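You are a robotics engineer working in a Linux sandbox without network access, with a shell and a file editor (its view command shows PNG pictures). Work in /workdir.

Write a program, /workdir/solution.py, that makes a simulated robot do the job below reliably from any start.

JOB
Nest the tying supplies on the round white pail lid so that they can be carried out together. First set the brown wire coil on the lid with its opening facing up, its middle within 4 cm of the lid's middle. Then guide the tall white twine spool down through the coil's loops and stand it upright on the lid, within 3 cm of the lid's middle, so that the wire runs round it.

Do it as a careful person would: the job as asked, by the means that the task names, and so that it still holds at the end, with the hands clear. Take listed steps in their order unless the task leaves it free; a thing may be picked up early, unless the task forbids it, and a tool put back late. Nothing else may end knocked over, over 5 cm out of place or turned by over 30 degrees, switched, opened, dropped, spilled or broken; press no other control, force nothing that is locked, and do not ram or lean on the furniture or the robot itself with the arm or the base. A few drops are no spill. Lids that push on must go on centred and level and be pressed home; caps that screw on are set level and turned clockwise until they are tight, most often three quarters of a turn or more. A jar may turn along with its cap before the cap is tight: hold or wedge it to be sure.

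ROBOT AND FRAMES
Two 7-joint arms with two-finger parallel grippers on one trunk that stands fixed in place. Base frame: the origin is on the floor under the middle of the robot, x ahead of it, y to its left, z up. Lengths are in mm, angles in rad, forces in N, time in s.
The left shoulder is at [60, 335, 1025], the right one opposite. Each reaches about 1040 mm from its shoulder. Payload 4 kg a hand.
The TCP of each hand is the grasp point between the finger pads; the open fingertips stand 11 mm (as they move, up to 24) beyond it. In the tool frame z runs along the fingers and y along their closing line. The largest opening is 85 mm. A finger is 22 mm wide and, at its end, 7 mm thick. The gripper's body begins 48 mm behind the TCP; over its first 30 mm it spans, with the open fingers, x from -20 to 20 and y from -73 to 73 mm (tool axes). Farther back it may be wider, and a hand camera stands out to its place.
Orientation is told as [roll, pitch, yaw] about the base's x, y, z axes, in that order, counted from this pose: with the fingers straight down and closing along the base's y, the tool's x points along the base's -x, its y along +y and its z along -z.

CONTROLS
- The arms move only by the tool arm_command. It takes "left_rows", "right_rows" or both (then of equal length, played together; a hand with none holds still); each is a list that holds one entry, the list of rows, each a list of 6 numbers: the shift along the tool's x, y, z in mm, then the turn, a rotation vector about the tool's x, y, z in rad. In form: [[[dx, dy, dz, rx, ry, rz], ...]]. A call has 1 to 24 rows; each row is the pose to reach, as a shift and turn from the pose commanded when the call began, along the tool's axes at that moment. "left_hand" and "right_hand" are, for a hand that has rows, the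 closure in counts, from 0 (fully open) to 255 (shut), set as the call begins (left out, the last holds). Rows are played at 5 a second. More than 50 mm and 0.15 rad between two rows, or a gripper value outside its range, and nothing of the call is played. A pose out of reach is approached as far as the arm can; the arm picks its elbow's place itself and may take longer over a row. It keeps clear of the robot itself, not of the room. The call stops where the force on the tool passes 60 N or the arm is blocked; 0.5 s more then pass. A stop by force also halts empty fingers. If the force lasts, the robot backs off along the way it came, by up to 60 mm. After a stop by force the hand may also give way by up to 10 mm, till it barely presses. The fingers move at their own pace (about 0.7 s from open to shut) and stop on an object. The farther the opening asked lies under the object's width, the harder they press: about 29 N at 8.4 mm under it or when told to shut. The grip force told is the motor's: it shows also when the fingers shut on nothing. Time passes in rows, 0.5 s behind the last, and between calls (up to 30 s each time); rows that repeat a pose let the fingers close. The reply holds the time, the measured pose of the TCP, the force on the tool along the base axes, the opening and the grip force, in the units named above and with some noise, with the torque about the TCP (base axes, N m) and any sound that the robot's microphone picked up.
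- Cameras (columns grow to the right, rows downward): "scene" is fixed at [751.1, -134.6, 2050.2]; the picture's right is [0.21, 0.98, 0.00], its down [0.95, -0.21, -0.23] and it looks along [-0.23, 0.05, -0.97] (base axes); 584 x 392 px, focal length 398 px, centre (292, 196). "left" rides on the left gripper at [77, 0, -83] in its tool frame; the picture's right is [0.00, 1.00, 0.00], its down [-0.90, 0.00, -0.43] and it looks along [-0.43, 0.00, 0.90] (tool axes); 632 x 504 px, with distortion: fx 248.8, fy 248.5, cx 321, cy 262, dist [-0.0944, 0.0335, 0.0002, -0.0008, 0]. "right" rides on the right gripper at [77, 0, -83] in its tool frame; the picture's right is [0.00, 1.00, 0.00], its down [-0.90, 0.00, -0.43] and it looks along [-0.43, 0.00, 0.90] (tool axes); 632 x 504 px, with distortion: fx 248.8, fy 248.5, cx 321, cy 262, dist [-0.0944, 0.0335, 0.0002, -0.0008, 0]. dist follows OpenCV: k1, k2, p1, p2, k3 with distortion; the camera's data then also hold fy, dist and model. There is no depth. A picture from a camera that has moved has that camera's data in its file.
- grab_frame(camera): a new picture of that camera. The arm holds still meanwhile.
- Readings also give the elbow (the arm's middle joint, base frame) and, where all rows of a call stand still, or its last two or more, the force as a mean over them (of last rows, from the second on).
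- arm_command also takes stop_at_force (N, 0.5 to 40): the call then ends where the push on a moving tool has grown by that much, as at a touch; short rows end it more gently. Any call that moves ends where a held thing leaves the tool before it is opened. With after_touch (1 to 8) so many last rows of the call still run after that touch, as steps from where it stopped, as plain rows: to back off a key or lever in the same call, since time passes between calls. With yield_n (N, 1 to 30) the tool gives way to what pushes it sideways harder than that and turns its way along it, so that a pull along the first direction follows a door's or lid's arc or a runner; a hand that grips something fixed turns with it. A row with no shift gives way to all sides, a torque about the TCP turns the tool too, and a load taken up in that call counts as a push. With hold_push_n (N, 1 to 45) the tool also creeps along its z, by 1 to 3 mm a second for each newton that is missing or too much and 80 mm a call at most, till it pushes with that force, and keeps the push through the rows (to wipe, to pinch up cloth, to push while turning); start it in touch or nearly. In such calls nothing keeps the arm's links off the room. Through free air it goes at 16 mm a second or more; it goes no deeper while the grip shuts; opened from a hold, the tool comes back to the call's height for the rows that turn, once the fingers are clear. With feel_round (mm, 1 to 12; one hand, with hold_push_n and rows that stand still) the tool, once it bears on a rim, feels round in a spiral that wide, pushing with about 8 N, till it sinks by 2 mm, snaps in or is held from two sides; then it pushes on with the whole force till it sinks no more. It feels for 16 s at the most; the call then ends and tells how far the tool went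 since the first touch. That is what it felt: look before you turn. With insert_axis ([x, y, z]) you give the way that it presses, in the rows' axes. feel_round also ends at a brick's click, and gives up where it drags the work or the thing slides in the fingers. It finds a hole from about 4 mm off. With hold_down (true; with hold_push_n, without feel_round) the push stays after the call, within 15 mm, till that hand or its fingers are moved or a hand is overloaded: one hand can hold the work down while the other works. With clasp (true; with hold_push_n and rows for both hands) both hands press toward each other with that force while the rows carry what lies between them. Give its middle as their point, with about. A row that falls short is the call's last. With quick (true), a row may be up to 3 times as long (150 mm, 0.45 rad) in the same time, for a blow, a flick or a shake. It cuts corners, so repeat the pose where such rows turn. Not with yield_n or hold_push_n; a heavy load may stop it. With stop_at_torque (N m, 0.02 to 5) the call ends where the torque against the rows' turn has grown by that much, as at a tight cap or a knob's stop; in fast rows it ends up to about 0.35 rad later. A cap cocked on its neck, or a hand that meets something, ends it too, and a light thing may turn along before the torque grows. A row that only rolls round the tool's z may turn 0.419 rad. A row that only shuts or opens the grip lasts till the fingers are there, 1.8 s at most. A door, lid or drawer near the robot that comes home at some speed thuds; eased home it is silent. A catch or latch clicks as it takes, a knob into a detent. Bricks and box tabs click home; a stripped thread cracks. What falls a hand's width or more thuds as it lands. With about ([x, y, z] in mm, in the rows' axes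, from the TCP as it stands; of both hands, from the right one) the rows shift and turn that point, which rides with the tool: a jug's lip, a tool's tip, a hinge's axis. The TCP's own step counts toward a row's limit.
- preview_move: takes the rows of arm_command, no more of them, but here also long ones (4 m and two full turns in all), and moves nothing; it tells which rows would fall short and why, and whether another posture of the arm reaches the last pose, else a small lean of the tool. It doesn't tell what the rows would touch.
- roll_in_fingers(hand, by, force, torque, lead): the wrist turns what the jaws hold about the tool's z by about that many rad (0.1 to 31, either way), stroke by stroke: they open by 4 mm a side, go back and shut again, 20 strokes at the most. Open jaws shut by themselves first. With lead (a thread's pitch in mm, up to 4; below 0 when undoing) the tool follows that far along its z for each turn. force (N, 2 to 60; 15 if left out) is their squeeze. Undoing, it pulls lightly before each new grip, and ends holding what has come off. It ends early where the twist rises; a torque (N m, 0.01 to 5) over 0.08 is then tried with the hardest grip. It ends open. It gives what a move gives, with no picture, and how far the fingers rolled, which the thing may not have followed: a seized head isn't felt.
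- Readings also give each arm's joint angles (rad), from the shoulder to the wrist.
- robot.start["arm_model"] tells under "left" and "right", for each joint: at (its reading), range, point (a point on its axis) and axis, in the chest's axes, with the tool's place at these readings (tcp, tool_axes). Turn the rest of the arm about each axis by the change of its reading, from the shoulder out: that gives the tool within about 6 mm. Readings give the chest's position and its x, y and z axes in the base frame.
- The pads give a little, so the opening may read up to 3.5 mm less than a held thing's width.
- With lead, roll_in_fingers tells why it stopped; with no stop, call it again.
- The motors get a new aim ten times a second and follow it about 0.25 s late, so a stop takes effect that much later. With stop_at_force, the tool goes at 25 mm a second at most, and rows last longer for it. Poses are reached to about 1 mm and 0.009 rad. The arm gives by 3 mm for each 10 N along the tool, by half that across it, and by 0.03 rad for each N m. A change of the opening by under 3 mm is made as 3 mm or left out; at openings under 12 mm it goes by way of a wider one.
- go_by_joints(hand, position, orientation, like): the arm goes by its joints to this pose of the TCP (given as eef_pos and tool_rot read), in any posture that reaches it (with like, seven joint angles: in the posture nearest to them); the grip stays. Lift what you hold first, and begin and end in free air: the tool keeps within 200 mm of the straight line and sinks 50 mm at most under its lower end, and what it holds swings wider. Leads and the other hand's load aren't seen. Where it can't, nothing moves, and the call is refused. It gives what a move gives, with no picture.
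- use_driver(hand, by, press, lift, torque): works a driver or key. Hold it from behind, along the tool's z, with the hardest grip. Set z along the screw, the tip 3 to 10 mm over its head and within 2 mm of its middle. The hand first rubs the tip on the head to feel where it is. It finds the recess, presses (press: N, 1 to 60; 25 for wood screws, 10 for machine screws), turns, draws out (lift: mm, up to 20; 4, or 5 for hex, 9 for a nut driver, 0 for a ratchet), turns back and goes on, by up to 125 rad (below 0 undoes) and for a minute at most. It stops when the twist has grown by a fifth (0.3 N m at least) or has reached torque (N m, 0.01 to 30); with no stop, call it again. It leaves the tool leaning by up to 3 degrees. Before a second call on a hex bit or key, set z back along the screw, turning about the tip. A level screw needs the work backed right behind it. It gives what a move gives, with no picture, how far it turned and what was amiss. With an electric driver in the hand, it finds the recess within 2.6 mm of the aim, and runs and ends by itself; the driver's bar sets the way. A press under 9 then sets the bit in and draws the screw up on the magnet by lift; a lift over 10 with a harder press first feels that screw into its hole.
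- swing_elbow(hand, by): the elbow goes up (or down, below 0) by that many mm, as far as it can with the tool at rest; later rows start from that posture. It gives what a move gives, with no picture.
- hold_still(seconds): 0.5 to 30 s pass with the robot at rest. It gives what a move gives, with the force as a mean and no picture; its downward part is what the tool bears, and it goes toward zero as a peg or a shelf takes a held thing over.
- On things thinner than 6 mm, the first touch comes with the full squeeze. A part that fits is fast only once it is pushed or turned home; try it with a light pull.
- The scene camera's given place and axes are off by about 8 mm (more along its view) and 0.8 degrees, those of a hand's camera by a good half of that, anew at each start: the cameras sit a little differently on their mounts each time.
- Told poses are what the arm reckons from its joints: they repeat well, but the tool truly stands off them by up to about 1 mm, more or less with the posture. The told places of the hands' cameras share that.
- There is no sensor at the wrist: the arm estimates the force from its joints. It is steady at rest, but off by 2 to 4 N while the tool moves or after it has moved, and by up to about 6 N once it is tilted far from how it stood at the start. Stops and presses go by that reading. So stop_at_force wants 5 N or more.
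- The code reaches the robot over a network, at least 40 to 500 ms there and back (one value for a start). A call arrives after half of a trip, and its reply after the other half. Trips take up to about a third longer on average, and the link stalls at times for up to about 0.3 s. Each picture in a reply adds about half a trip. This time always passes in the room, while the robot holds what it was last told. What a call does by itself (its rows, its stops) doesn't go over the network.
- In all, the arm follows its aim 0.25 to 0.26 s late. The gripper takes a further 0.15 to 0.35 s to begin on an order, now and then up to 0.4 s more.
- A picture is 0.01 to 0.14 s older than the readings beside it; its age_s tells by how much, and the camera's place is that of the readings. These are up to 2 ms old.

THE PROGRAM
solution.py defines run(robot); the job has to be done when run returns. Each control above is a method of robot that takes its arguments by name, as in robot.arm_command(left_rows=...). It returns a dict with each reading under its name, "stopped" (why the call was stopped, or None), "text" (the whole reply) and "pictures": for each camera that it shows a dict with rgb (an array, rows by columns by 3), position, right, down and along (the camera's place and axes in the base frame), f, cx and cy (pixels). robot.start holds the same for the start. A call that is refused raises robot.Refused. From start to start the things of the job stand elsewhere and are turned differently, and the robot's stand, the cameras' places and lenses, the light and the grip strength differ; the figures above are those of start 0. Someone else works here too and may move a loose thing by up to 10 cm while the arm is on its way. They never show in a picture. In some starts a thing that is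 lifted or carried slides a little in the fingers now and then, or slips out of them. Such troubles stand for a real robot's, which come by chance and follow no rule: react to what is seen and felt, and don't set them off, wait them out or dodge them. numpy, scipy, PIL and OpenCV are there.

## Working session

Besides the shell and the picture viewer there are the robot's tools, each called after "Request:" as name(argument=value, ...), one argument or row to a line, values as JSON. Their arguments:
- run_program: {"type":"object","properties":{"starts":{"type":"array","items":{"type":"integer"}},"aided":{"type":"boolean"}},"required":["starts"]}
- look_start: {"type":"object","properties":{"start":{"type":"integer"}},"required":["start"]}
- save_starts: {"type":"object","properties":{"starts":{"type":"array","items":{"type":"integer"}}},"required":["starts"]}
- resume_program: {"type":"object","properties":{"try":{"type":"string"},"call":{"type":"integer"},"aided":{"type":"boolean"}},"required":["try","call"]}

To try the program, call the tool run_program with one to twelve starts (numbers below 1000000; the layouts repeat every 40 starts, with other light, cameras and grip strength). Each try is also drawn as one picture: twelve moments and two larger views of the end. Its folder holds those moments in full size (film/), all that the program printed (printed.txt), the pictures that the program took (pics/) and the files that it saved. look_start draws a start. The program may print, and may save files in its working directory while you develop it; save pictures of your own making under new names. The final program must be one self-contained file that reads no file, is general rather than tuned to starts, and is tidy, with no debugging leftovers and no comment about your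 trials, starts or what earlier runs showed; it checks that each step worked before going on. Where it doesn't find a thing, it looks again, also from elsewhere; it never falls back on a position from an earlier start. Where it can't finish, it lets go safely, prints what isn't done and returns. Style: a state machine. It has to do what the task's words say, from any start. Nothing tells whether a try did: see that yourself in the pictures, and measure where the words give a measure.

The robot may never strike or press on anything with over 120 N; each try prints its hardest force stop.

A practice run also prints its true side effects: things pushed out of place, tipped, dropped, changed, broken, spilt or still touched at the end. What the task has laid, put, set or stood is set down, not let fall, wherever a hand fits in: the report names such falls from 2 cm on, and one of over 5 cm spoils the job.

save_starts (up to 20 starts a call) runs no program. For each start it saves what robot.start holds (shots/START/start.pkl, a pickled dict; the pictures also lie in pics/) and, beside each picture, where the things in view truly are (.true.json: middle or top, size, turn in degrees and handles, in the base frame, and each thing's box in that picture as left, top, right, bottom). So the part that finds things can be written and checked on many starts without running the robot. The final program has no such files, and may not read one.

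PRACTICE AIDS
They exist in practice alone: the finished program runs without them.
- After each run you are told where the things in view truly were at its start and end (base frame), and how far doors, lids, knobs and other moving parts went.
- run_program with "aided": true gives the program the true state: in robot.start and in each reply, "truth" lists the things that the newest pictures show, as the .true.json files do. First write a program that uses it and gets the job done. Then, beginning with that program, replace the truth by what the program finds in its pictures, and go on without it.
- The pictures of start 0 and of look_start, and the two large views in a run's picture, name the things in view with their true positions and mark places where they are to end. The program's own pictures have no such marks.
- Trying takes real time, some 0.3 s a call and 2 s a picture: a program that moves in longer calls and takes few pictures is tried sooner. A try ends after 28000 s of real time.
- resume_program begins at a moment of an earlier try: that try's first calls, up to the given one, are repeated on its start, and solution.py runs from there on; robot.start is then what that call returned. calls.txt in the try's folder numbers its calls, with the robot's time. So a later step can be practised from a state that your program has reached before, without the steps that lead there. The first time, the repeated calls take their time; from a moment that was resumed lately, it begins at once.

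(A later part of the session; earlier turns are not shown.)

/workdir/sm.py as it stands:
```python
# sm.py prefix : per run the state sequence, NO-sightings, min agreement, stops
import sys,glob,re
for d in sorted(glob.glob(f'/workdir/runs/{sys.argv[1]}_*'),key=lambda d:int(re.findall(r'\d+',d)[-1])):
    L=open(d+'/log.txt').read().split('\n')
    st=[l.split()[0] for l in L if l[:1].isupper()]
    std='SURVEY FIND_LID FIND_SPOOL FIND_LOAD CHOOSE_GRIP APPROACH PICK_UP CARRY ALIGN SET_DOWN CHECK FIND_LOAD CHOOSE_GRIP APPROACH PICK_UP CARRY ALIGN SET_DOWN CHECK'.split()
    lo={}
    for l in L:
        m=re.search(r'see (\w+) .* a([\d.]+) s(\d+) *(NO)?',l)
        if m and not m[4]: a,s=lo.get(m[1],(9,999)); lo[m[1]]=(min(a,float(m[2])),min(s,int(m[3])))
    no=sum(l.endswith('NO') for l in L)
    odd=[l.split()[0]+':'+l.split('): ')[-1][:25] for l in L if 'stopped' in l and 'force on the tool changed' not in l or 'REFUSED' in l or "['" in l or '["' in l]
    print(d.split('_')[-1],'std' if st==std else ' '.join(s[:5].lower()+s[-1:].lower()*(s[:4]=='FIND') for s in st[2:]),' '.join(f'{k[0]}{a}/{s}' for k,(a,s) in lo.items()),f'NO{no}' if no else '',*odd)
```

Request:
run_program(
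  starts=[9,11,14,17,20,23],
  aided=true,
)

```text
start 9: the program ran to its end; ended at 230 s after 86 calls; force stops 0; side effects: none; picture: runs/017_start9/film.png
truly, at the start (base frame, mm): wire coil middle [491.0, -344.0, 933.0], turned -80.0 degrees; pail lid middle [479.0, 18.0, 872.0], turned -150.0 degrees; twine spool middle [615.0, 436.0, 947.0], turned 143.0 degrees; lye beaker middle [694.0, -189.0, 895.0], turned -96.0 degrees; magnetic stir bar middle [704.0, -281.0, 864.0], turned -106.0 degrees; fuel beaker middle [725.0, 9.0, 908.0], turned -96.0 degrees; methanol beaker middle [773.0, -298.0, 908.0], turned -96.0 degrees; oil beaker middle [803.0, -110.0, 908.0], turned -96.0 degrees
truly, at the end (base frame, mm): wire coil middle [479.0, 17.0, 956.0], turned -64.0 degrees; pail lid middle [479.0, 18.0, 872.0], turned -150.0 degrees; twine spool middle [479.0, 18.0, 971.0], turned 111.0 degrees; lye beaker middle [694.0, -189.0, 895.0], turned -96.0 degrees; glass stirring rod middle [668.0, 183.0, 864.0], turned 176.0 degrees; magnetic stir bar middle [704.0, -281.0, 864.0], turned -106.0 degrees; tag roll middle [728.0, 330.0, 885.0], turned 174.0 degrees
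truly, parts that move: acidity meter switch slides from 0 (shut) to 12 (open) mm: -0 at the start, -0 to -0 on the way, -0 at the end; bench scale tare key slides from 0 (shut) to 5 (open) mm: -0 at the start, -0 to -0 on the way, -0 at the end; label printer print key slides from 0 (shut) to 5 (open) mm: -0 at the start, -0 to -0 on the way, -0 at the end
Done: the coil lies on the lid and the spool stands inside it.

start 11: the program ran to its end; ended at 240 s after 86 calls; force stops 0; side effects: twine ball tipped; twine ball was dropped, not set down; twine spool was let fall 18 cm into its place; picture: runs/017_start11/film.png
truly, at the start (base frame, mm): wire coil middle [575.0, -488.0, 933.0], turned -35.0 degrees; pail lid middle [507.0, -52.0, 872.0], turned 10.0 degrees; twine spool middle [398.0, 305.0, 947.0], turned 140.0 degrees; glass stirring rod middle [585.0, 283.0, 864.0], turned -173.0 degrees; fuel beaker middle [675.0, 123.0, 908.0], turned -85.0 degrees
truly, at the end (base frame, mm): wire coil middle [483.0, -96.0, 945.0], turned -66.0 degrees; pail lid middle [512.0, -47.0, 872.0], turned 8.0 degrees; twine spool middle [515.0, -125.0, 924.0], turned -175.0 degrees; acidity meter switch middle [599.0, 616.0, 886.0], slid to -0.0 (shut 0.0, open 12.0); tag roll middle [615.0, 439.0, 885.0], turned -175.0 degrees; acidity meter middle [593.0, 686.0, 871.0], turned -175.0 degrees; sealed oil tube middle [795.0, -529.0, 919.0], turned -175.0 degrees; sealed oil tube middle [799.0, -568.0, 919.0], turned -175.0 degrees; wash water beaker middle [709.0, 729.0, 908.0], turned -85.0 degrees; sealed oil tube middle [803.0, -608.0, 919.0], turned -175.0 degrees; glass stirring rod middle [585.0, 283.0, 864.0], turned -173.0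 degrees; sealed oil tube middle [806.0, -648.0, 919.0], turned -175.0 degrees; bench scale tare key middle [808.0, 537.0, 879.0], slid to -0.0 (shut 0.0, open 5.0); tube stand middle [801.0, -588.0, 883.0], turned -175.0 degrees; titration beaker middle [801.0, -377.0, 898.0], turned -85.0 degrees; bench sponge middle [716.0, -757.0, 878.0]
truly, parts that move: tube spinner switch turns from 0 (shut) to 70 (open) degrees: 0 at the start, 0 to 0 on the way, 0 at the end; stirrer hotplate stir switch turns from 0 (shut) to 70 (open) degrees: 0 at the start, 0 to 0 on the way, 0 at the end; acidity meter switch slides from 0 (shut) to 12 (open) mm: -0 at the start, -0 to -0 on the way, -0 at the end; label printer print key slides from 0 (shut) to 5 (open) mm: -0 at the start, -0 to -0 on the way, -0 at the end; bench scale tare key slides from 0 (shut) to 5 (open) mm: -0 at the start, -0 to -0 on the way, -0 at the end
Not done: the coil is not on the lid, and the spool does not stand inside the coil; the spool was not found.

start 14: the program ran to its end; ended at 202 s after 76 calls; force stops 0; side effects: none; picture: runs/017_start14/film.png
truly, at the start (base frame, mm): wire coil middle [452.0, -318.0, 933.0], turned -57.0 degrees; pail lid middle [452.0, 87.0, 872.0], turned -73.0 degrees; twine spool middle [555.0, 424.0, 947.0], turned -142.0 degrees; lye beaker middle [682.0, -120.0, 895.0], turned -96.0 degrees
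truly, at the end (base frame, mm): wire coil middle [453.0, 89.0, 956.0], turned -72.0 degrees; pail lid middle [452.0, 87.0, 872.0], turned -73.0 degrees; twine spool middle [455.0, 85.0, 971.0], turned -162.0 degrees; lye beaker middle [682.0, -120.0, 895.0], turned -96.0 degrees; glass stirring rod middle [652.0, 252.0, 864.0], turned 176.0 degrees; magnetic stir bar middle [693.0, -211.0, 864.0], turned -106.0 degrees; tag roll middle [712.0, 400.0, 885.0], turned 174.0 degrees
truly, parts that move: acidity meter switch slides from 0 (shut) to 12 (open) mm: -0 at the start, -0 to -0 on the way, -0 at the end; bench scale tare key slides from 0 (shut) to 5 (open) mm: -0 at the start, -0 to -0 on the way, -0 at the end; label printer print key slides from 0 (shut) to 5 (open) mm: -0 at the start, -0 to -0 on the way, -0 at the end
Done: the coil lies on the lid and the spool stands inside it.

start 17: the program ran to its end; ended at 223 s after 80 calls; force stops 0; side effects: none; picture: runs/017_start17/film.png
truly, at the start (base frame, mm): wire coil middle [502.0, -456.0, 933.0], turned -80.0 degrees; pail lid middle [441.0, -57.0, 872.0], turned -57.0 degrees; twine spool middle [515.0, 380.0, 947.0], turned 78.0 degrees; lye beaker middle [649.0, -96.0, 895.0], turned -92.0 degrees; magnetic stir bar middle [665.0, -187.0, 864.0], turned -102.0 degrees; methanol beaker middle [735.0, -200.0, 908.0], turned -92.0 degrees; glass stirring rod middle [599.0, 273.0, 864.0], turned 180.0 degrees; fuel beaker middle [667.0, 103.0, 908.0], turned -92.0 degrees; oil beaker middle [752.0, -10.0, 908.0], turned -92.0 degrees; titration beaker middle [727.0, -410.0, 898.0], turned -92.0 degrees
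truly, at the end (base frame, mm): wire coil middle [440.0, -57.0, 957.0], turned -76.0 degrees; pail lid middle [441.0, -56.0, 872.0], turned -57.0 degrees; twine spool middle [441.0, -58.0, 972.0], turned 84.0 degrees; glass stirring rod middle [599.0, 273.0, 864.0], turned 180.0 degrees; fuel beaker middle [667.0, 103.0, 908.0], turned -92.0 degrees; tag roll middle [649.0, 424.0, 885.0], turned 178.0 degrees
truly, parts that move: burette stopcock turns from 0 (shut) to 90 (open) degrees: -0 at the start, -0 to -0 on the way, -0 at the end; acidity meter switch slides from 0 (shut) to 12 (open) mm: -0 at the start, -0 to -0 on the way, -0 at the end; bench scale tare key slides from 0 (shut) to 5 (open) mm: -0 at the start, -0 to -0 on the way, -0 at the end; label printer print key slides from 0 (shut) to 5 (open) mm: -0 at the start, -0 to -0 on the way, -0 at the end; flow cup cock turns from 0 (shut) to 90 (open) degrees: -0 at the start, -0 to -0 on the way, -0 at the end; stirrer hotplate stir switch turns from 0 (shut) to 70 (open) degrees: 0 at the start, 0 to 0 on the way, 0 at the end; stirrer hotplate heat dial turns from 0 (shut) to 140 (open) degrees: 0 at the start, 0 to 0 on the way, 0 at the end
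Done: the coil lies on the lid and the spool stands inside it.

start 20: the program ran to its end; ended at 163 s after 65 calls; force stops 0; side effects: none; picture: runs/017_start20/film.png
truly, at the start (base frame, mm): wire coil middle [608.0, -494.0, 933.0], turned 120.0 degrees; pail lid middle [612.0, 32.0, 872.0], turned 57.0 degrees; twine spool middle [641.0, 487.0, 947.0], turned -39.0 degrees; lye beaker middle [802.0, -92.0, 895.0], turned -93.0 degrees; glass stirring rod middle [754.0, 278.0, 864.0], turned 179.0 degrees
truly, at the end (base frame, mm): wire coil middle [611.0, 37.0, 957.0], turned 76.0 degrees; pail lid middle [612.0, 32.0, 872.0], turned 57.0 degrees; twine spool middle [612.0, 29.0, 972.0], turned -39.0 degrees; glass stirring rod middle [754.0, 278.0, 864.0], turned 179.0 degrees; tag roll middle [806.0, 429.0, 885.0], turned 177.0 degrees; lye beaker middle [802.0, -92.0, 895.0], turned -93.0 degrees; magnetic stir bar middle [818.0, -183.0, 864.0], turned -103.0 degrees; fuel beaker middle [821.0, 108.0, 908.0], turned -93.0 degrees; methanol beaker middle [887.0, -196.0, 908.0], turned -93.0 degrees
truly, parts that move: stirrer hotplate heat dial turns from 0 (shut) to 140 (open) degrees: 0 at the start, 0 to 0 on the way, 0 at the end; stirrer hotplate stir switch turns from 0 (shut) to 70 (open) degrees: 0 at the start, 0 to 0 on the way, 0 at the end; flow cup cock turns from 0 (shut) to 90 (open) degrees: -0 at the start, -0 to -0 on the way, -0 at the end; acidity meter switch slides from 0 (shut) to 12 (open) mm: -0 at the start, -0 to -0 on the way, -0 at the end; bench scale tare key slides from 0 (shut) to 5 (open) mm: -0 at the start, -0 to -0 on the way, -0 at the end; label printer print key slides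 from 0 (shut) to 5 (open) mm: -0 at the start, -0 to -0 on the way, -0 at the end
Done: the coil lies on the lid and the spool stands inside it.

start 23: the program ran to its end; ended at 171 s after 74 calls; force stops 0; side effects: none; picture: runs/017_start23/film.png
truly, at the start (base frame, mm): wire coil middle [422.0, -299.0, 933.0], turned -152.0 degrees; pail lid middle [449.0, 28.0, 872.0], turned -93.0 degrees; twine spool middle [561.0, 307.0, 947.0], turned 88.0 degrees; lye beaker middle [661.0, -172.0, 895.0], turned -96.0 degrees; fuel beaker middle [693.0, 26.0, 908.0], turned -96.0 degrees; magnetic stir bar middle [671.0, -264.0, 864.0], turned -106.0 degrees; oil beaker middle [770.0, -94.0, 908.0], turned -96.0 degrees; methanol beaker middle [739.0, -282.0, 908.0], turned -96.0 degrees; glass stirring rod middle [637.0, 200.0, 864.0], turned 176.0 degrees
truly, at the end (base frame, mm): wire coil middle [450.0, 21.0, 956.0], turned -109.0 degrees; pail lid middle [449.0, 23.0, 872.0], turned -94.0 degrees; twine spool middle [448.0, 21.0, 971.0], turned 95.0 degrees; lye beaker middle [661.0, -172.0, 895.0], turned -96.0 degrees; glass stirring rod middle [637.0, 200.0, 864.0], turned 176.0 degrees; magnetic stir bar middle [671.0, -264.0, 864.0], turned -106.0 degrees; tag roll middle [699.0, 347.0, 885.0], turned 174.0 degrees
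truly, parts that move: acidity meter switch slides from 0 (shut) to 12 (open) mm: -0 at the start, -0 to -0 on the way, -0 at the end; bench scale tare key slides from 0 (shut) to 5 (open) mm: -0 at the start, -0 to -0 on the way, -0 at the end; label printer print key slides from 0 (shut) to 5 (open) mm: -0 at the start, -0 to -0 on the way, -0 at the end
Done: the coil lies on the lid and the spool stands inside it.
```

```bash
cd /workdir && ls && cat build.sh && wc -l src/*.py && python3 sm.py 017
```

```text
__pycache__
a.png
aid1.py
aid2.py
aid3.py
b.png
base.py
build.sh
cal1.py
cal2.py
cal3.py
cal4.py
crop.py
dev.py
devlog.py
ed.py
edj.py
ev1.py
ev2.py
ev3.py
ev4.py
ev5.py
ex1.py
ex2.py
exp1.py
faults.py
fit1.py
fit2.py
fit3.py
lg.sh
m0.png
m1.png
m2.png
mont.py
mounts.pkl
outline.pkl
pics
runs
shots
show.py
slide.py
sm.py
solution.py
src
src_v1
start0
study.py
summ.py
t.py
t1.py
t10.py
t2.py
t3.py
t4.py
t5.py
t6.py
t7.py
t8.py
t9.py
vis.py
#!/bin/bash
cd /workdir
cat src/[a-z]_*.py > solution.py
[ "$1" = dev ] && cat devlog.py >> solution.py
python3 -c "import ast;ast.parse(open('solution.py').read())" && wc solution.py
  111 src/a_kin.py
   41 src/b_things.py
   66 src/c_arm.py
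   92 src/d_view.py
  231 src/e_shapes.py
  102 src/f_hand.py
   97 src/g_plan.py
  209 src/h_things.py
  297 src/i_job.py
 1246 total
start9 find_l find_d choos appro pick_ carry align set_d check find_d choos appro pick_ carry align recov check find_d choos appro back_ find_d choos appro pick_ carry align set_d check l0.94/49 s0.64/56 c0.87/57  #8:    #8 go_by_joints REFUS #45:    #45 arm_c left t120 [
start11 find_l find_d choos appro pick_ carry align set_d check find_d choos appro back_ find_d choos appro pick_ carry align recov check find_l give_ l0.85/55 s0.7/63 c0.85/57 NO14 #50:    #50 arm_c left t153 [
start14 find_l find_d choos appro pick_ carry align set_d check find_d choos appro pick_ carry align recov check find_d choos appro pick_ carry align set_d check l0.92/47 s0.77/58 c0.9/68 NO3 #44:    #44 arm_c left t116 [
start17 find_l find_d choos appro pick_ carry align recov check find_l find_d choos appro pick_ carry align set_d check find_d choos appro pick_ carry align set_d check l0.89/57 s0.89/65 c0.63/60 NO10
start20 find_l find_d choos appro back_ find_d choos appro pick_ carry align set_d check find_d choos appro back_ find_d choos appro pick_ carry align set_d check l0.76/50 s0.7/48 c0.94/49 
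start23 find_l find_d choos appro pick_ carry align set_d check find_d choos appro pick_ carry align recov check find_d choos appro pick_ carry align set_d check l0.89/51 s0.6/48 c0.86/49  #44:    #44 arm_c left t108 [
```

```bash
cd /workdir && cat src/i_job.py
```

```text
BENCH = (250, 900, -750, 750)
MOST_ATTEMPTS = 6


class Job:
    """The state machine. Each state does one step, checks it and returns the next state."""

    def __init__(self, robot):
        self.robot = robot
        self.left, self.right = Hand(robot, "left"), Hand(robot, "right")
        self.lid, self.coil = Lid(), Coil()
        self.spool = Spool(self.coil)
        self.lid.covers, self.coil.covers = [self.coil, self.spool], [self.spool]
        self.spool.covers = [self.lid, self.coil]
        self.load, self.worker, self.plan, self.grip = self.coil, self.right, None, None
        self.gripped_opening, self.spool_home, self.parking = 0, None, False
        self.attempts = Counter()
        self.trouble = ""

    def run(self):
        state = self.survey
        while state is not None:
            self.attempts[state.__name__, self.load.name] += 1
            if self.attempts[state.__name__, self.load.name] > MOST_ATTEMPTS:
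                state = self.failing(f"step '{state.__name__}' failed too often for the {self.load.name}")
            try:
                state = state()
            except self.robot.Refused as refusal:
                state = None if state == self.give_up else self.failing(f"the robot refused a move ({refusal})")

    def failing(self, trouble):
        self.trouble = trouble
        return self.give_up

    # Looking

    def other(self, hand):
        return self.right if hand is self.left else self.left

    @property
    def watcher(self):
        return self.other(self.worker)

    def look(self, hand):
        view = hand.look()
        hide_arm(view, self.other(hand))
        return view

    def go_look(self, hand, target, azimuth, tilt, distance):
        """Brings a hand to where its camera sees the target. True if it got there."""
        self.rise(hand)
        return any(hand.is_at(position, rot, slack=5) or hand.travel(position, rot, joints)
                   for position, rot, joints in lookouts(hand, target, azimuth, tilt, distance))

    def take_post(self, hand, aside=0.0):
        """Brings a hand to its own side of the lid, where it watches the lid and is out of the other's way."""
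        return self.go_look(hand, self.lid.middle + 60 * UP, (aside - 1.2) * hand.outward, 0.87, 430)

    def seek(self, thing, lid):
        """Looks for a thing at its last place, from two sides, then all over the bench. True if it was found."""
        last = thing.pose[:2]
        sweep = sorted(zip(*grid([470, 700], np.arange(-600, 601, 240))), key=lambda p: np.linalg.norm(p - last))
        for place, aside in [(last, 0.0), (last, 0.7), *((place, 0.0) for place in sweep)]:
            target = np.r_[place, BENCH_Z + 60]
            hand = self.left if target[1] > (0 if lid is None else lid.pose[1]) else self.right
            bearing = target - hand.kin.shoulder
            if self.go_look(hand, target, np.arctan2(bearing[1], bearing[0]) - aside * hand.outward, 0.6, 350):
                if thing.see(self.look(hand), around(target, 180), lid):
                    return True
        return False

    # Moving

    def rise(self, hand):
        if hand.position[2] < TRAVEL_Z - 35:
            hand.move(way_up(hand))

    def obstacles(self):
        """Points that the working hand must keep clear of: the thing it isn't moving, and the other hand."""
        thing = self.spool if self.load is self.coil else self.coil
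        other_hand = self.watcher.position + box([-40, 40], [-85, 0, 85], [45, -80]) @ self.watcher.rot.T
        return np.r_[placed(thing.pose, thing.skin), other_hand]

    @property
    def goal(self):
        """Where the load's foot is to go: the lid's middle, unless the spool is first to be stood on the bench."""
        return self.spool_home if self.parking else self.lid.middle

    def holds_load(self):
        return self.worker.opening > self.load.least_width

    def bring_load(self, stages, step):
        """Moves the load through places and axes. True if it got there and hasn't slid to a narrower hold."""
        arrived = self.worker.move([holding(self.grip, *stage) for stage in stages], step=step)
        return arrived and self.worker.opening > self.gripped_opening - 1.8

    def track_load(self):
        self.load.pose = held_pose(self.grip, self.worker.position, self.worker.rot)

    def lower(self, depth):
        """Lowers the load until it touches something, by depth at most. True if it touched."""
        hand, end = self.worker, self.worker.position[2] - depth
        for bottom, step in ((end + 35, 10), (end, 4)):
            while hand.position[2] > bottom + 3:
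                before = hand.position[2]
                if hand.shift((bottom - before) * UP, step=step, stop_at_force=6):
                    break
                if "force" not in (hand.stopped or ""):
                    return False
                if hand.position[2] < end + 14 or before - hand.position[2] < 3:
                    return True
        return False

    def let_go(self):
        """Opens the fingers and draws them back and up."""
        hand = self.worker
        self.grip = None
        hand.grip(self.load.closure)
        hand.move([backed(hand.position, hand.rot)], step=15)
        self.rise(hand)
        if self.load.closure:
            hand.grip(0)

    def put_down(self):
        """Stands whatever the fingers still hold on what is beneath it, and lets go."""
        if self.grip is not None:
            self.worker.grip(255)
            self.track_load()
            if self.worker.opening > 2:
                self.lower(self.load.pose[2] - BENCH_Z + 8)
            self.load.pose = np.r_[self.load.pose[:2], BENCH_Z, 0, 0, self.load.pose[5]]
            self.let_go()

    # States

    def survey(self):
        view = View(self.robot.start["pictures"]["scene"])
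        for hand in (self.left, self.right):
            hide_arm(view, hand)
        for thing in (self.lid, self.coil, self.spool):
            thing.glimpse(view, BENCH)
        return self.find_lid

    def find_lid(self):
        hand = self.right if self.coil.pose[1] > self.lid.pose[1] else self.left
        seen = self.take_post(hand) and self.lid.see_again(self.look(hand), None)
        if not seen and not self.seek(self.lid, None):
            return self.failing("the lid was not found")
        return self.find_spool

    def find_spool(self):
        """The spool's place is needed before the coil is moved, to keep the coil and the hand clear of it."""
        if not self.seek(self.spool, self.lid):
            return self.failing("the spool was not found")
        self.parking = apart(self.spool.middle, self.lid.pose) < 150 and self.spool_home is not None
        if self.spool_home is None:
            self.spool_home = np.r_[self.spool.middle[:2], BENCH_Z]
        self.load = self.spool if self.parking else self.coil
        return self.find_load

    def find_load(self):
        if not self.seek(self.load, self.lid):
            return self.failing(f"the {self.load.name} was not found")
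        return self.choose_grip

    def choose_grip(self):
        nearer = self.left if self.load.pose[1] > self.lid.pose[1] else self.right
        for self.worker in (nearer, self.other(nearer)):
            self.take_post(self.watcher)
            self.plan = make_plan(self.worker, self.load, self.goal, self.obstacles())
            if self.plan is not None:
                return self.approach
        if self.load is self.spool and not self.parking and lean_of(self.spool.pose) >= FALLEN:
            self.parking = True
            return self.choose_grip
        return self.failing(f"neither hand can bring the {self.load.name} to the lid")

    def approach(self):
        """Brings the open fingers round the load, looking again on the way in."""
        hand, load = self.worker, self.load
        planned = load.pose

        def grasp_pose():
            return holding(self.plan.grip, load.pose[:3], pose_axes(load.pose))

        self.rise(hand)
        if not hand.travel(*raised(hand, *backed(*grasp_pose())), self.plan.joints):
            return self.find_load
        for distance in (STANDOFF, load.last_look):
            if not hand.move([backed(*grasp_pose(), distance)], step=25):
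                return self.back_off
            if not load.see_again(self.look(hand), self.lid):
                return self.back_off
            if apart(load.pose, planned) > 20 or np.linalg.norm(rotvec(pose_axes(planned).T @ pose_axes(load.pose))) > 0.25:
                return self.back_off
        if load.closure or not hand.is_at(*backed(*grasp_pose(), load.last_look), slack=0.25):
            hand.move([backed(*grasp_pose(), load.last_look)], closure=load.closure)
        if not hand.move([grasp_pose()], step=8, stop_at_force=8):
            return self.back_off
        return self.pick_up

    def back_off(self):
        self.load.failed_grips.append(self.plan.grip)
        self.let_go()
        return self.find_load

    def pick_up(self):
        hand, load = self.worker, self.load
        hand.grip(255)
        if not load.gripped_width[0] < hand.opening < load.gripped_width[1]:
            return self.back_off
        self.grip, self.gripped_opening, load.is_set_down = self.plan.grip, hand.opening, False
        self.track_load()
        return self.carry if self.bring_load(load.route(self.goal, 0)[:1], step=15) else self.recover

    def carry(self):
        hand, load = self.worker, self.load
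        self.track_load()
        self.lid.see_again(self.look(self.watcher), None)
        plan = make_plan(hand, load, self.goal, self.obstacles(), self.grip) or self.plan
        way = load.route(self.goal, plan.swing)
        *first_legs, last_leg = (way[leg] for leg in load.legs)
        if not all(self.bring_load(leg, step=22) for leg in first_legs):
            return self.recover
        self.bring_load(last_leg, step=22)
        return self.set_down if self.parking else self.align

    def align(self):
        """Centres the load over the lid, as the other hand's camera sees both."""
        hand, load = self.worker, self.load
        for _ in range(5):
            if not self.holds_load():
                return self.recover
            self.track_load()
            view = self.look(self.watcher)
            if not self.lid.see_again(view, None):
                self.take_post(self.watcher, aside=0.5)
                continue
            if load.see_held(view):
                self.grip = grip_on(load.pose, hand.position, hand.rot)
            centred, _ = holding(self.grip, np.r_[self.lid.pose[:2], load.carry_z], turn("z", load.pose[5]))
            if apart(centred, hand.position) < 3:
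                break
            hand.shift(centred - hand.position, step=15)
        return self.set_down

    def set_down(self):
        load = self.load
        self.track_load()
        touched = self.lower(load.pose[2] - self.goal[2] + 8)
        self.track_load()
        if not self.holds_load():
            return self.recover
        if touched and load.pose[2] > self.goal[2] + 55:
            self.worker.shift((load.carry_z - load.pose[2]) * UP, step=15)
            return self.recover if self.parking else self.align
        load.pose, load.is_set_down = np.r_[load.pose[:2], self.goal[2], 0, 0, load.pose[5]], True
        self.let_go()
        return self.check

    def recover(self):
        self.put_down()
        return self.check

    def check(self):
        """Looks at the lid with both hands clear of it, and chooses the next step by what stands there."""
        self.take_post(self.worker)
        self.parking = False
        if not self.stands_on_lid(self.coil):
            self.load, self.coil.is_set_down = self.coil, False
            return self.find_spool
        if not self.stands_on_lid(self.spool):
            self.load, self.spool.is_set_down = self.spool, False
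            return self.find_load
        print("Done: the coil lies on the lid and the spool stands inside it.")
        return None

    def stands_on_lid(self, load):
        """True if the load was set down, and either hand sees it stand straight near the lid's middle."""
        for hand in (self.watcher, self.worker) if load.is_set_down else ():
            view = self.look(hand)
            if (self.lid.see_again(view, None) and load.see_again(view, self.lid) and lean_of(load.pose) < 0.05
                    and apart(load.pose, self.lid.pose) < load.tolerance and abs(load.pose[2] - LID_TOP) < 8):
                return True
        return False

    def give_up(self):
        undone = "" if self.coil.is_set_down else "the coil is not on the lid, and "
        print(f"Not done: {undone}the spool does not stand inside the coil; {self.trouble}.")
        self.put_down()
        return None


def run(robot):
    Job(robot).run()
```

```bash
cd /workdir && cat src/a_kin.py src/b_things.py src/c_arm.py src/d_view.py
```

```text
from collections import Counter, namedtuple

import numpy as np
import cv2
from scipy import ndimage
from scipy.spatial.transform import Rotation

UP = np.array([0.0, 0.0, 1.0])
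TOOL_DOWN = np.diag([-1.0, 1.0, -1.0])


def turn(axis, angle):
    """Rotation matrices about a base axis ('x', 'y' or 'z') for an angle or an array of angles."""
    angle = np.asarray(angle, float)
    vectors = angle.reshape(-1, 1) * np.eye(3)["xyz".index(axis)]
    return Rotation.from_rotvec(vectors).as_matrix().reshape(angle.shape + (3, 3))


def rotvec(matrix):
    return Rotation.from_matrix(matrix).as_rotvec()


def apply(matrix, vector):
    return np.einsum("...ij,...j->...i", matrix, vector)


def unit(vector):
    return vector / np.maximum(np.linalg.norm(vector, axis=-1, keepdims=True), 1e-9)


def wrap(angle):
    return (angle + np.pi) % (2 * np.pi) - np.pi


def grid(*axes):
    """All combinations of the given values, one flat array per argument."""
    return [a.ravel() for a in np.meshgrid(*axes, indexing="ij")]


def box(x, y, z):
    return np.stack(grid(x, y, z), 1).astype(float)


class Kinematics:
    """One arm's joints, worked out for many postures at once."""

    def __init__(self, start, side):
        model = start["arm_model"][side]
        chest = np.array(start["chest position"], float)
        self.at = np.array(model["at"], float)
        self.limits = np.array(model["range"], float)
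        self.points = np.array(model["point"], float) + chest
        self.axes = unit(np.array(model["axis"], float))
        self.tcp = np.array(model["tcp"], float) + chest
        self.tool = np.array(model["tool_axes"], float).T
        self.cross = [np.cross(np.eye(3), axis) for axis in self.axes]
        self.shoulder = np.r_[self.points[0, :2], self.points[1, 2]]
        self.wrist_length = np.linalg.norm(self.tcp - self.points[5])

    def forward(self, q):
        """TCP, tool axes, joint points and joint axes of each posture."""
        rot = np.broadcast_to(np.eye(3), (len(q), 3, 3))
        shift = np.zeros((len(q), 3))
        points, axes = [], []
        for i, k in enumerate(self.cross):
            angle = (q[:, i] - self.at[i])[:, None, None]
            points.append(rot @ self.points[i] + shift)
            axes.append(rot @ self.axes[i])
            rot = rot @ (np.eye(3) + np.sin(angle) * k + (1 - np.cos(angle)) * (k @ k))
            shift = points[-1] - rot @ self.points[i]
        return rot @ self.tcp + shift, rot @ self.tool, np.stack(points, 1), np.stack(axes, 1)

    def follow(self, q, position, rot, steps=4):
        """The postures nearest to q that reach the poses, how far they miss (mm), and their joint points."""
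        for step in range(steps + 1):
            tcp, tool, points, axes = self.forward(q)
            twist = 0.5 * np.cross(tool, rot, axis=1).sum(2)
            error = np.concatenate([(position - tcp) / 300, twist], 1)
            if step == steps:
                break
            jacobian = np.concatenate([np.cross(axes, tcp[:, None] - points) / 300, axes], 2)
            gram = jacobian.transpose(0, 2, 1) @ jacobian + 2e-3 * np.eye(6)
            change = (jacobian @ np.linalg.solve(gram, error[..., None]))[..., 0]
            q = q + change / np.maximum(1, np.abs(change).max(1, keepdims=True) / 0.5)
        miss = 300 * np.linalg.norm(error, axis=1) + 100 * np.maximum(0, 2 - (tool * rot).sum((1, 2)))
        return q, miss, points

    def posture(self, position, rot):
        """An elbow-up posture for each pose."""
        wrist = position - self.wrist_length * rot[:, :, 2] - self.shoulder
        q = np.tile([0.0, 0.4, 0.0, 1.3, 0.0, 1.2, 0.0], (len(position), 1))
        q[:, 0] = np.arctan2(wrist[:, 1], wrist[:, 0]) * self.axes[0, 2]
        _, tool, _, axes = self.forward(q)
        spin = np.arctan2((rot[:, :, 0] * tool[:, :, 1] - rot[:, :, 1] * tool[:, :, 0]).sum(1),
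                          (rot[:, :, 0] * tool[:, :, 0] + rot[:, :, 1] * tool[:, :, 1]).sum(1))
        q[:, 6] = spin * np.sign((axes[:, 6] * tool[:, :, 2]).sum(1))
        return wrap(self.follow(q, position, rot, 14)[0])

    def ease(self, poses, q=None):
        """How much room (rad) the joints keep at the worst of a row of poses, and the first postures."""
        first = self.posture(*poses[0]) if q is None else np.tile(q, (len(poses[0][0]), 1))
        q, room = first, np.inf
        for position, rot in poses:
            q, miss, points = self.follow(q, position, rot)
            to_limit = np.minimum(q - self.limits[:, 0], self.limits[:, 1] - q).min(1)
            off_singular = np.minimum(q[:, 3] - 0.2, np.abs(q[:, 5]) - 0.1)
            elbow_high = (points[:, 3, 2] - self.shoulder[2] - 60) / 300
            wrist_ahead = (points[:, 5, 0] - self.shoulder[0] - 60) / 200
            room = np.minimum(room, np.minimum.reduce([to_limit, off_singular, elbow_high, wrist_ahead])
                              - np.maximum(0, miss - 4) / 20)
        return room, first


BENCH_Z = 860.0
LID_RADIUS, LID_HEIGHT = 102.0, 24.0
LID_TOP = BENCH_Z + LID_HEIGHT
SPOOL_RADIUS, SPOOL_HEIGHT = 40.0, 175.0
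COIL_HEIGHT, WIRE = 147.0, 6.0
SPOOL_PROFILE = [(19.5, 0.0), (35.7, 20.0), (40.0, 93.5), (39.7, 139.7), (29.6, 169.3), (4.0, 175.0)]
FALLEN = 0.3
PALE = 0.2


def coil_corners():
    """Corners [loop, corner] of the coil's four oval loops. Origin: middle of its foot; its +y side is the high one."""
    loop = np.arange(4)[:, None]
    angle = np.arange(14) * 2 * np.pi / 14
    return np.stack([(151 - 8 * loop) * np.cos(angle),
                     (90.5 - 4.07 * loop) * np.sin(angle),
                     2.5 + loop * (36.2 + 11.1 * np.sin(angle))], -1)


COIL = coil_corners()
PAD_MIDDLE, PALM = 5.0, 47.0


def coil_grip(place, depth, lean, flip):
    """Tool poses in the coil's frame that pinch its wall.

    place counts corners round the coil, and depth goes down the wall from between the two upper loops."""
    def upper_loops(at):
        corner, part = np.floor(at).astype(int), at[:, None] % 1
        return (1 - part) * COIL[2:, corner % 14] + part * COIL[2:, (corner + 1) % 14]

    before, after = upper_loops(place - 0.15), upper_loops(place + 0.15)
    points, along = (before + after) / 2, unit((after - before).mean(0))
    normal = unit(np.cross(along, points[1] - points[0]))
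    down = np.cross(along, normal)
    down = down * -np.sign(down[:, 2:])
    z = np.cos(lean)[:, None] * down + np.sin(lean)[:, None] * along
    y = normal * flip[:, None]
    return points.mean(0) + depth[:, None] * down - PAD_MIDDLE * z, np.stack([np.cross(y, z), y, z], -1)


class Arm:
    """Moves one arm to poses (position, tool axes) given in the base frame."""

    def __init__(self, robot, side):
        self.robot, self.side = robot, side
        self.kin = Kinematics(robot.start, side)
        self.read(robot.start)

    def read(self, reply):
        self.position = np.array(reply[f"{self.side}_eef_pos"], float)
        self.rot = Rotation.from_euler("xyz", reply[f"{self.side}_tool_rot"]).as_matrix() @ TOOL_DOWN
        self.joints = np.array(reply[f"{self.side}_joint angles"], float)
        self.opening = reply[f"{self.side}_gripper_width"]
        self.stopped = reply["stopped"]

    def rows(self, poses):
        return [[*map(float, self.rot.T @ (p - self.position)), *map(float, rotvec(self.rot.T @ r))] for p, r in poses]

    def command(self, rows, closure=None, **options):
        if closure is not None:
            options[f"{self.side}_hand"] = int(closure)
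        self.read(self.robot.arm_command(**{f"{self.side}_rows": [rows]}, **options))

    def move(self, poses, step=35.0, closure=None, **options):
        """Goes through the poses, starting and ending gently. True if it got to the last one."""
        poses = [(self.position, self.rot)] + list(poses)
        turns = [rotvec(a[1].T @ b[1]) for a, b in zip(poses, poses[1:])]
        lengths = [max(np.linalg.norm(b[0] - a[0]) / step, np.linalg.norm(t) * 380 / step, 1e-6)
                   for a, b, t in zip(poses, poses[1:], turns)]
        marks = np.r_[0, np.cumsum(lengths)]
        count = int(np.ceil(marks[-1])) + 1
        pace = np.minimum(1, np.minimum(np.arange(count) + 1, count - np.arange(count)) / 2)
        path = []
        for mark in marks[-1] * np.cumsum(pace) / pace.sum():
            i = min(np.searchsorted(marks, mark) - 1, len(lengths) - 1)
            part = (mark - marks[i]) / lengths[i]
            path.append((poses[i][0] + part * (poses[i + 1][0] - poses[i][0]),
                         poses[i][1] @ Rotation.from_rotvec(part * turns[i]).as_matrix()))
        for first in range(0, count, 24):
            piece = path[first:first + 24]
            self.command(self.rows(piece), closure, **options)
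            if self.stopped or not self.is_at(*piece[-1]):
                return False
        return True

    def is_at(self, position, rot, slack=1):
        return (np.linalg.norm(position - self.position) < 6 * slack
                and np.linalg.norm(rotvec(self.rot.T @ rot)) < 0.04 * slack)

    def shift(self, vector, **options):
        return self.move([(self.position + vector, self.rot)], **options)

    def grip(self, closure):
        self.command([[0.0] * 6] * 3, closure)

    def travel(self, position, rot, joints):
        """Goes by the joints to a pose in free air. True if it got there."""
        try:
            self.read(self.robot.go_by_joints(
                hand=self.side, position=[float(v) for v in position], like=[float(v) for v in joints],
                orientation=[float(v) for v in Rotation.from_matrix(rot @ TOOL_DOWN).as_euler("xyz")]))
        except self.robot.Refused:
            return False
        return self.is_at(position, rot)


class View:
    """A picture with its camera. mount corrects the camera's told place: shift and turn in its own axes."""

    def __init__(self, picture, mount=np.zeros(6)):
        self.rgb = np.asarray(picture["rgb"])[..., :3].astype(np.float32)
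        self.focal = np.array([picture["f"], picture.get("fy", picture["f"])], float)
        self.centre = np.array([picture["cx"], picture["cy"]], float)
        self.lens = np.array(picture.get("dist", np.zeros(5)), float)
        told = np.array([picture["right"], picture["down"], picture["along"]], float)
        self.axes = Rotation.from_rotvec(mount[3:]).as_matrix() @ told
        self.position = np.array(picture["position"], float) - self.axes.T @ mount[:3]
        red, green, blue = np.moveaxis(cv2.GaussianBlur(self.rgb, (0, 0), 0.6), -1, 0)
        light, pale = np.log(red + green + 40), np.log((blue + 25) / (red + 25))
        bench = (pale < -0.3) & (green > 0.62 * red) & (green > blue) & (blue > 0.3 * red) & (red > 70)
        self.light = light - (np.median(light[bench]) if bench.any() else 5.9)
        self.pale = pale - (np.median(pale[bench]) if bench.any() else -0.55)
        around = cv2.GaussianBlur(red + blue, (0, 0), 12) / 2 + 20
        self.blue = blue / around
        self.cool = (blue - red) / around
        self.unlike_wire = self.light + 0.5 * np.clip((green - blue) / around, 0, 0.5)
        self.usable = np.pad(np.ones(np.array(self.light.shape) - 10, np.float32), 5)
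        self.doubtful = np.zeros_like(self.usable)

    def local(self, points):
        return (points - self.position) @ self.axes.T

    def lens_project(self, local):
        """Pixels of points in the camera's axes; far outside the picture for those behind it or far aside."""
        depth = np.maximum(local[..., 2], 1e-3)
        x, y = np.clip(local[..., 0] / depth, -5, 5), np.clip(local[..., 1] / depth, -5, 5)
        k1, k2, p1, p2, k3 = self.lens
        rr = np.minimum(x * x + y * y, 4)
        gain = 1 + rr * (k1 + rr * (k2 + rr * k3))
        bent = np.stack([x * gain + 2 * p1 * x * y + p2 * (rr + 2 * x * x),
                         y * gain + p1 * (rr + 2 * y * y) + 2 * p2 * x * y], -1)
        return np.where(local[..., 2:] > 5, bent * self.focal + self.centre, -1e4)

    def project(self, points):
        return self.lens_project(self.local(points))

    def scale(self, points):
        """Pixels per mm at the points."""
        return self.focal[0] / np.maximum(self.local(points)[..., 2], 5)

    def sees(self, pixels):
        return sample(self.usable, pixels) > 0.99

    def doubt(self, things):
        """Marks where the things show, so that another thing's outline isn't expected to show there."""
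        self.doubtful[:] = 0
        for thing in things:
            if thing.pose is not None:
                thing.draw(self, self.doubtful)


def sample(image, pixels):
    """Interpolated values of an image at pixels (column, row); zero outside it."""
    values = ndimage.map_coordinates(image, [pixels[..., 1].ravel(), pixels[..., 0].ravel()], order=1)
    return values.reshape(pixels.shape[:-1])


def across(tangents):
    return unit(tangents)[..., ::-1] * [1, -1]


def best_offsets(view, pixels, normals, reach, response, least):
    """Searches along the normals for the peak of response(pixels, normals).

    Returns the peaks, which of them are clear, and which points could be seen at all."""
    offsets = np.linspace(-1, 1, 33) * np.reshape(reach, (-1, 1))
    lines = pixels[:, None] + normals[:, None] * offsets[..., None]
    values = response(lines, normals[:, None])
    peak = np.clip(np.argmax(values, 1), 1, 31)
    rows = np.arange(len(peak))
    before, top, after = (values[rows, peak + i] for i in (-1, 0, 1))
    fraction = np.clip(0.5 * (after - before) / np.maximum(2 * top - before - after, 1e-6), -1, 1)
    found = lines[rows, peak] + fraction[:, None] * (lines[:, 1] - lines[:, 0])
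    seen = view.sees(pixels)
    return found, seen & view.sees(found) & (top > least) & (top >= before) & (top >= after), seen


def solve(residuals, values, prior, spread, soft):
    """Robust Gauss-Newton steps that bring the residuals (px) to zero and keep the values near a prior."""
    for _ in range(4):
        base = residuals(values)
        jacobian = np.stack([(residuals(values + 1e-3 * step) - base) / 1e-3 for step in np.diag(spread)], 1)
        weight = 1 / (1 + (base / soft) ** 2) / soft ** 2
        normal = jacobian.T @ (jacobian * weight[:, None]) + np.eye(len(values))
        values = values - spread * np.linalg.solve(normal, jacobian.T @ (weight * base) + (values - prior) / spread)
    return values
```

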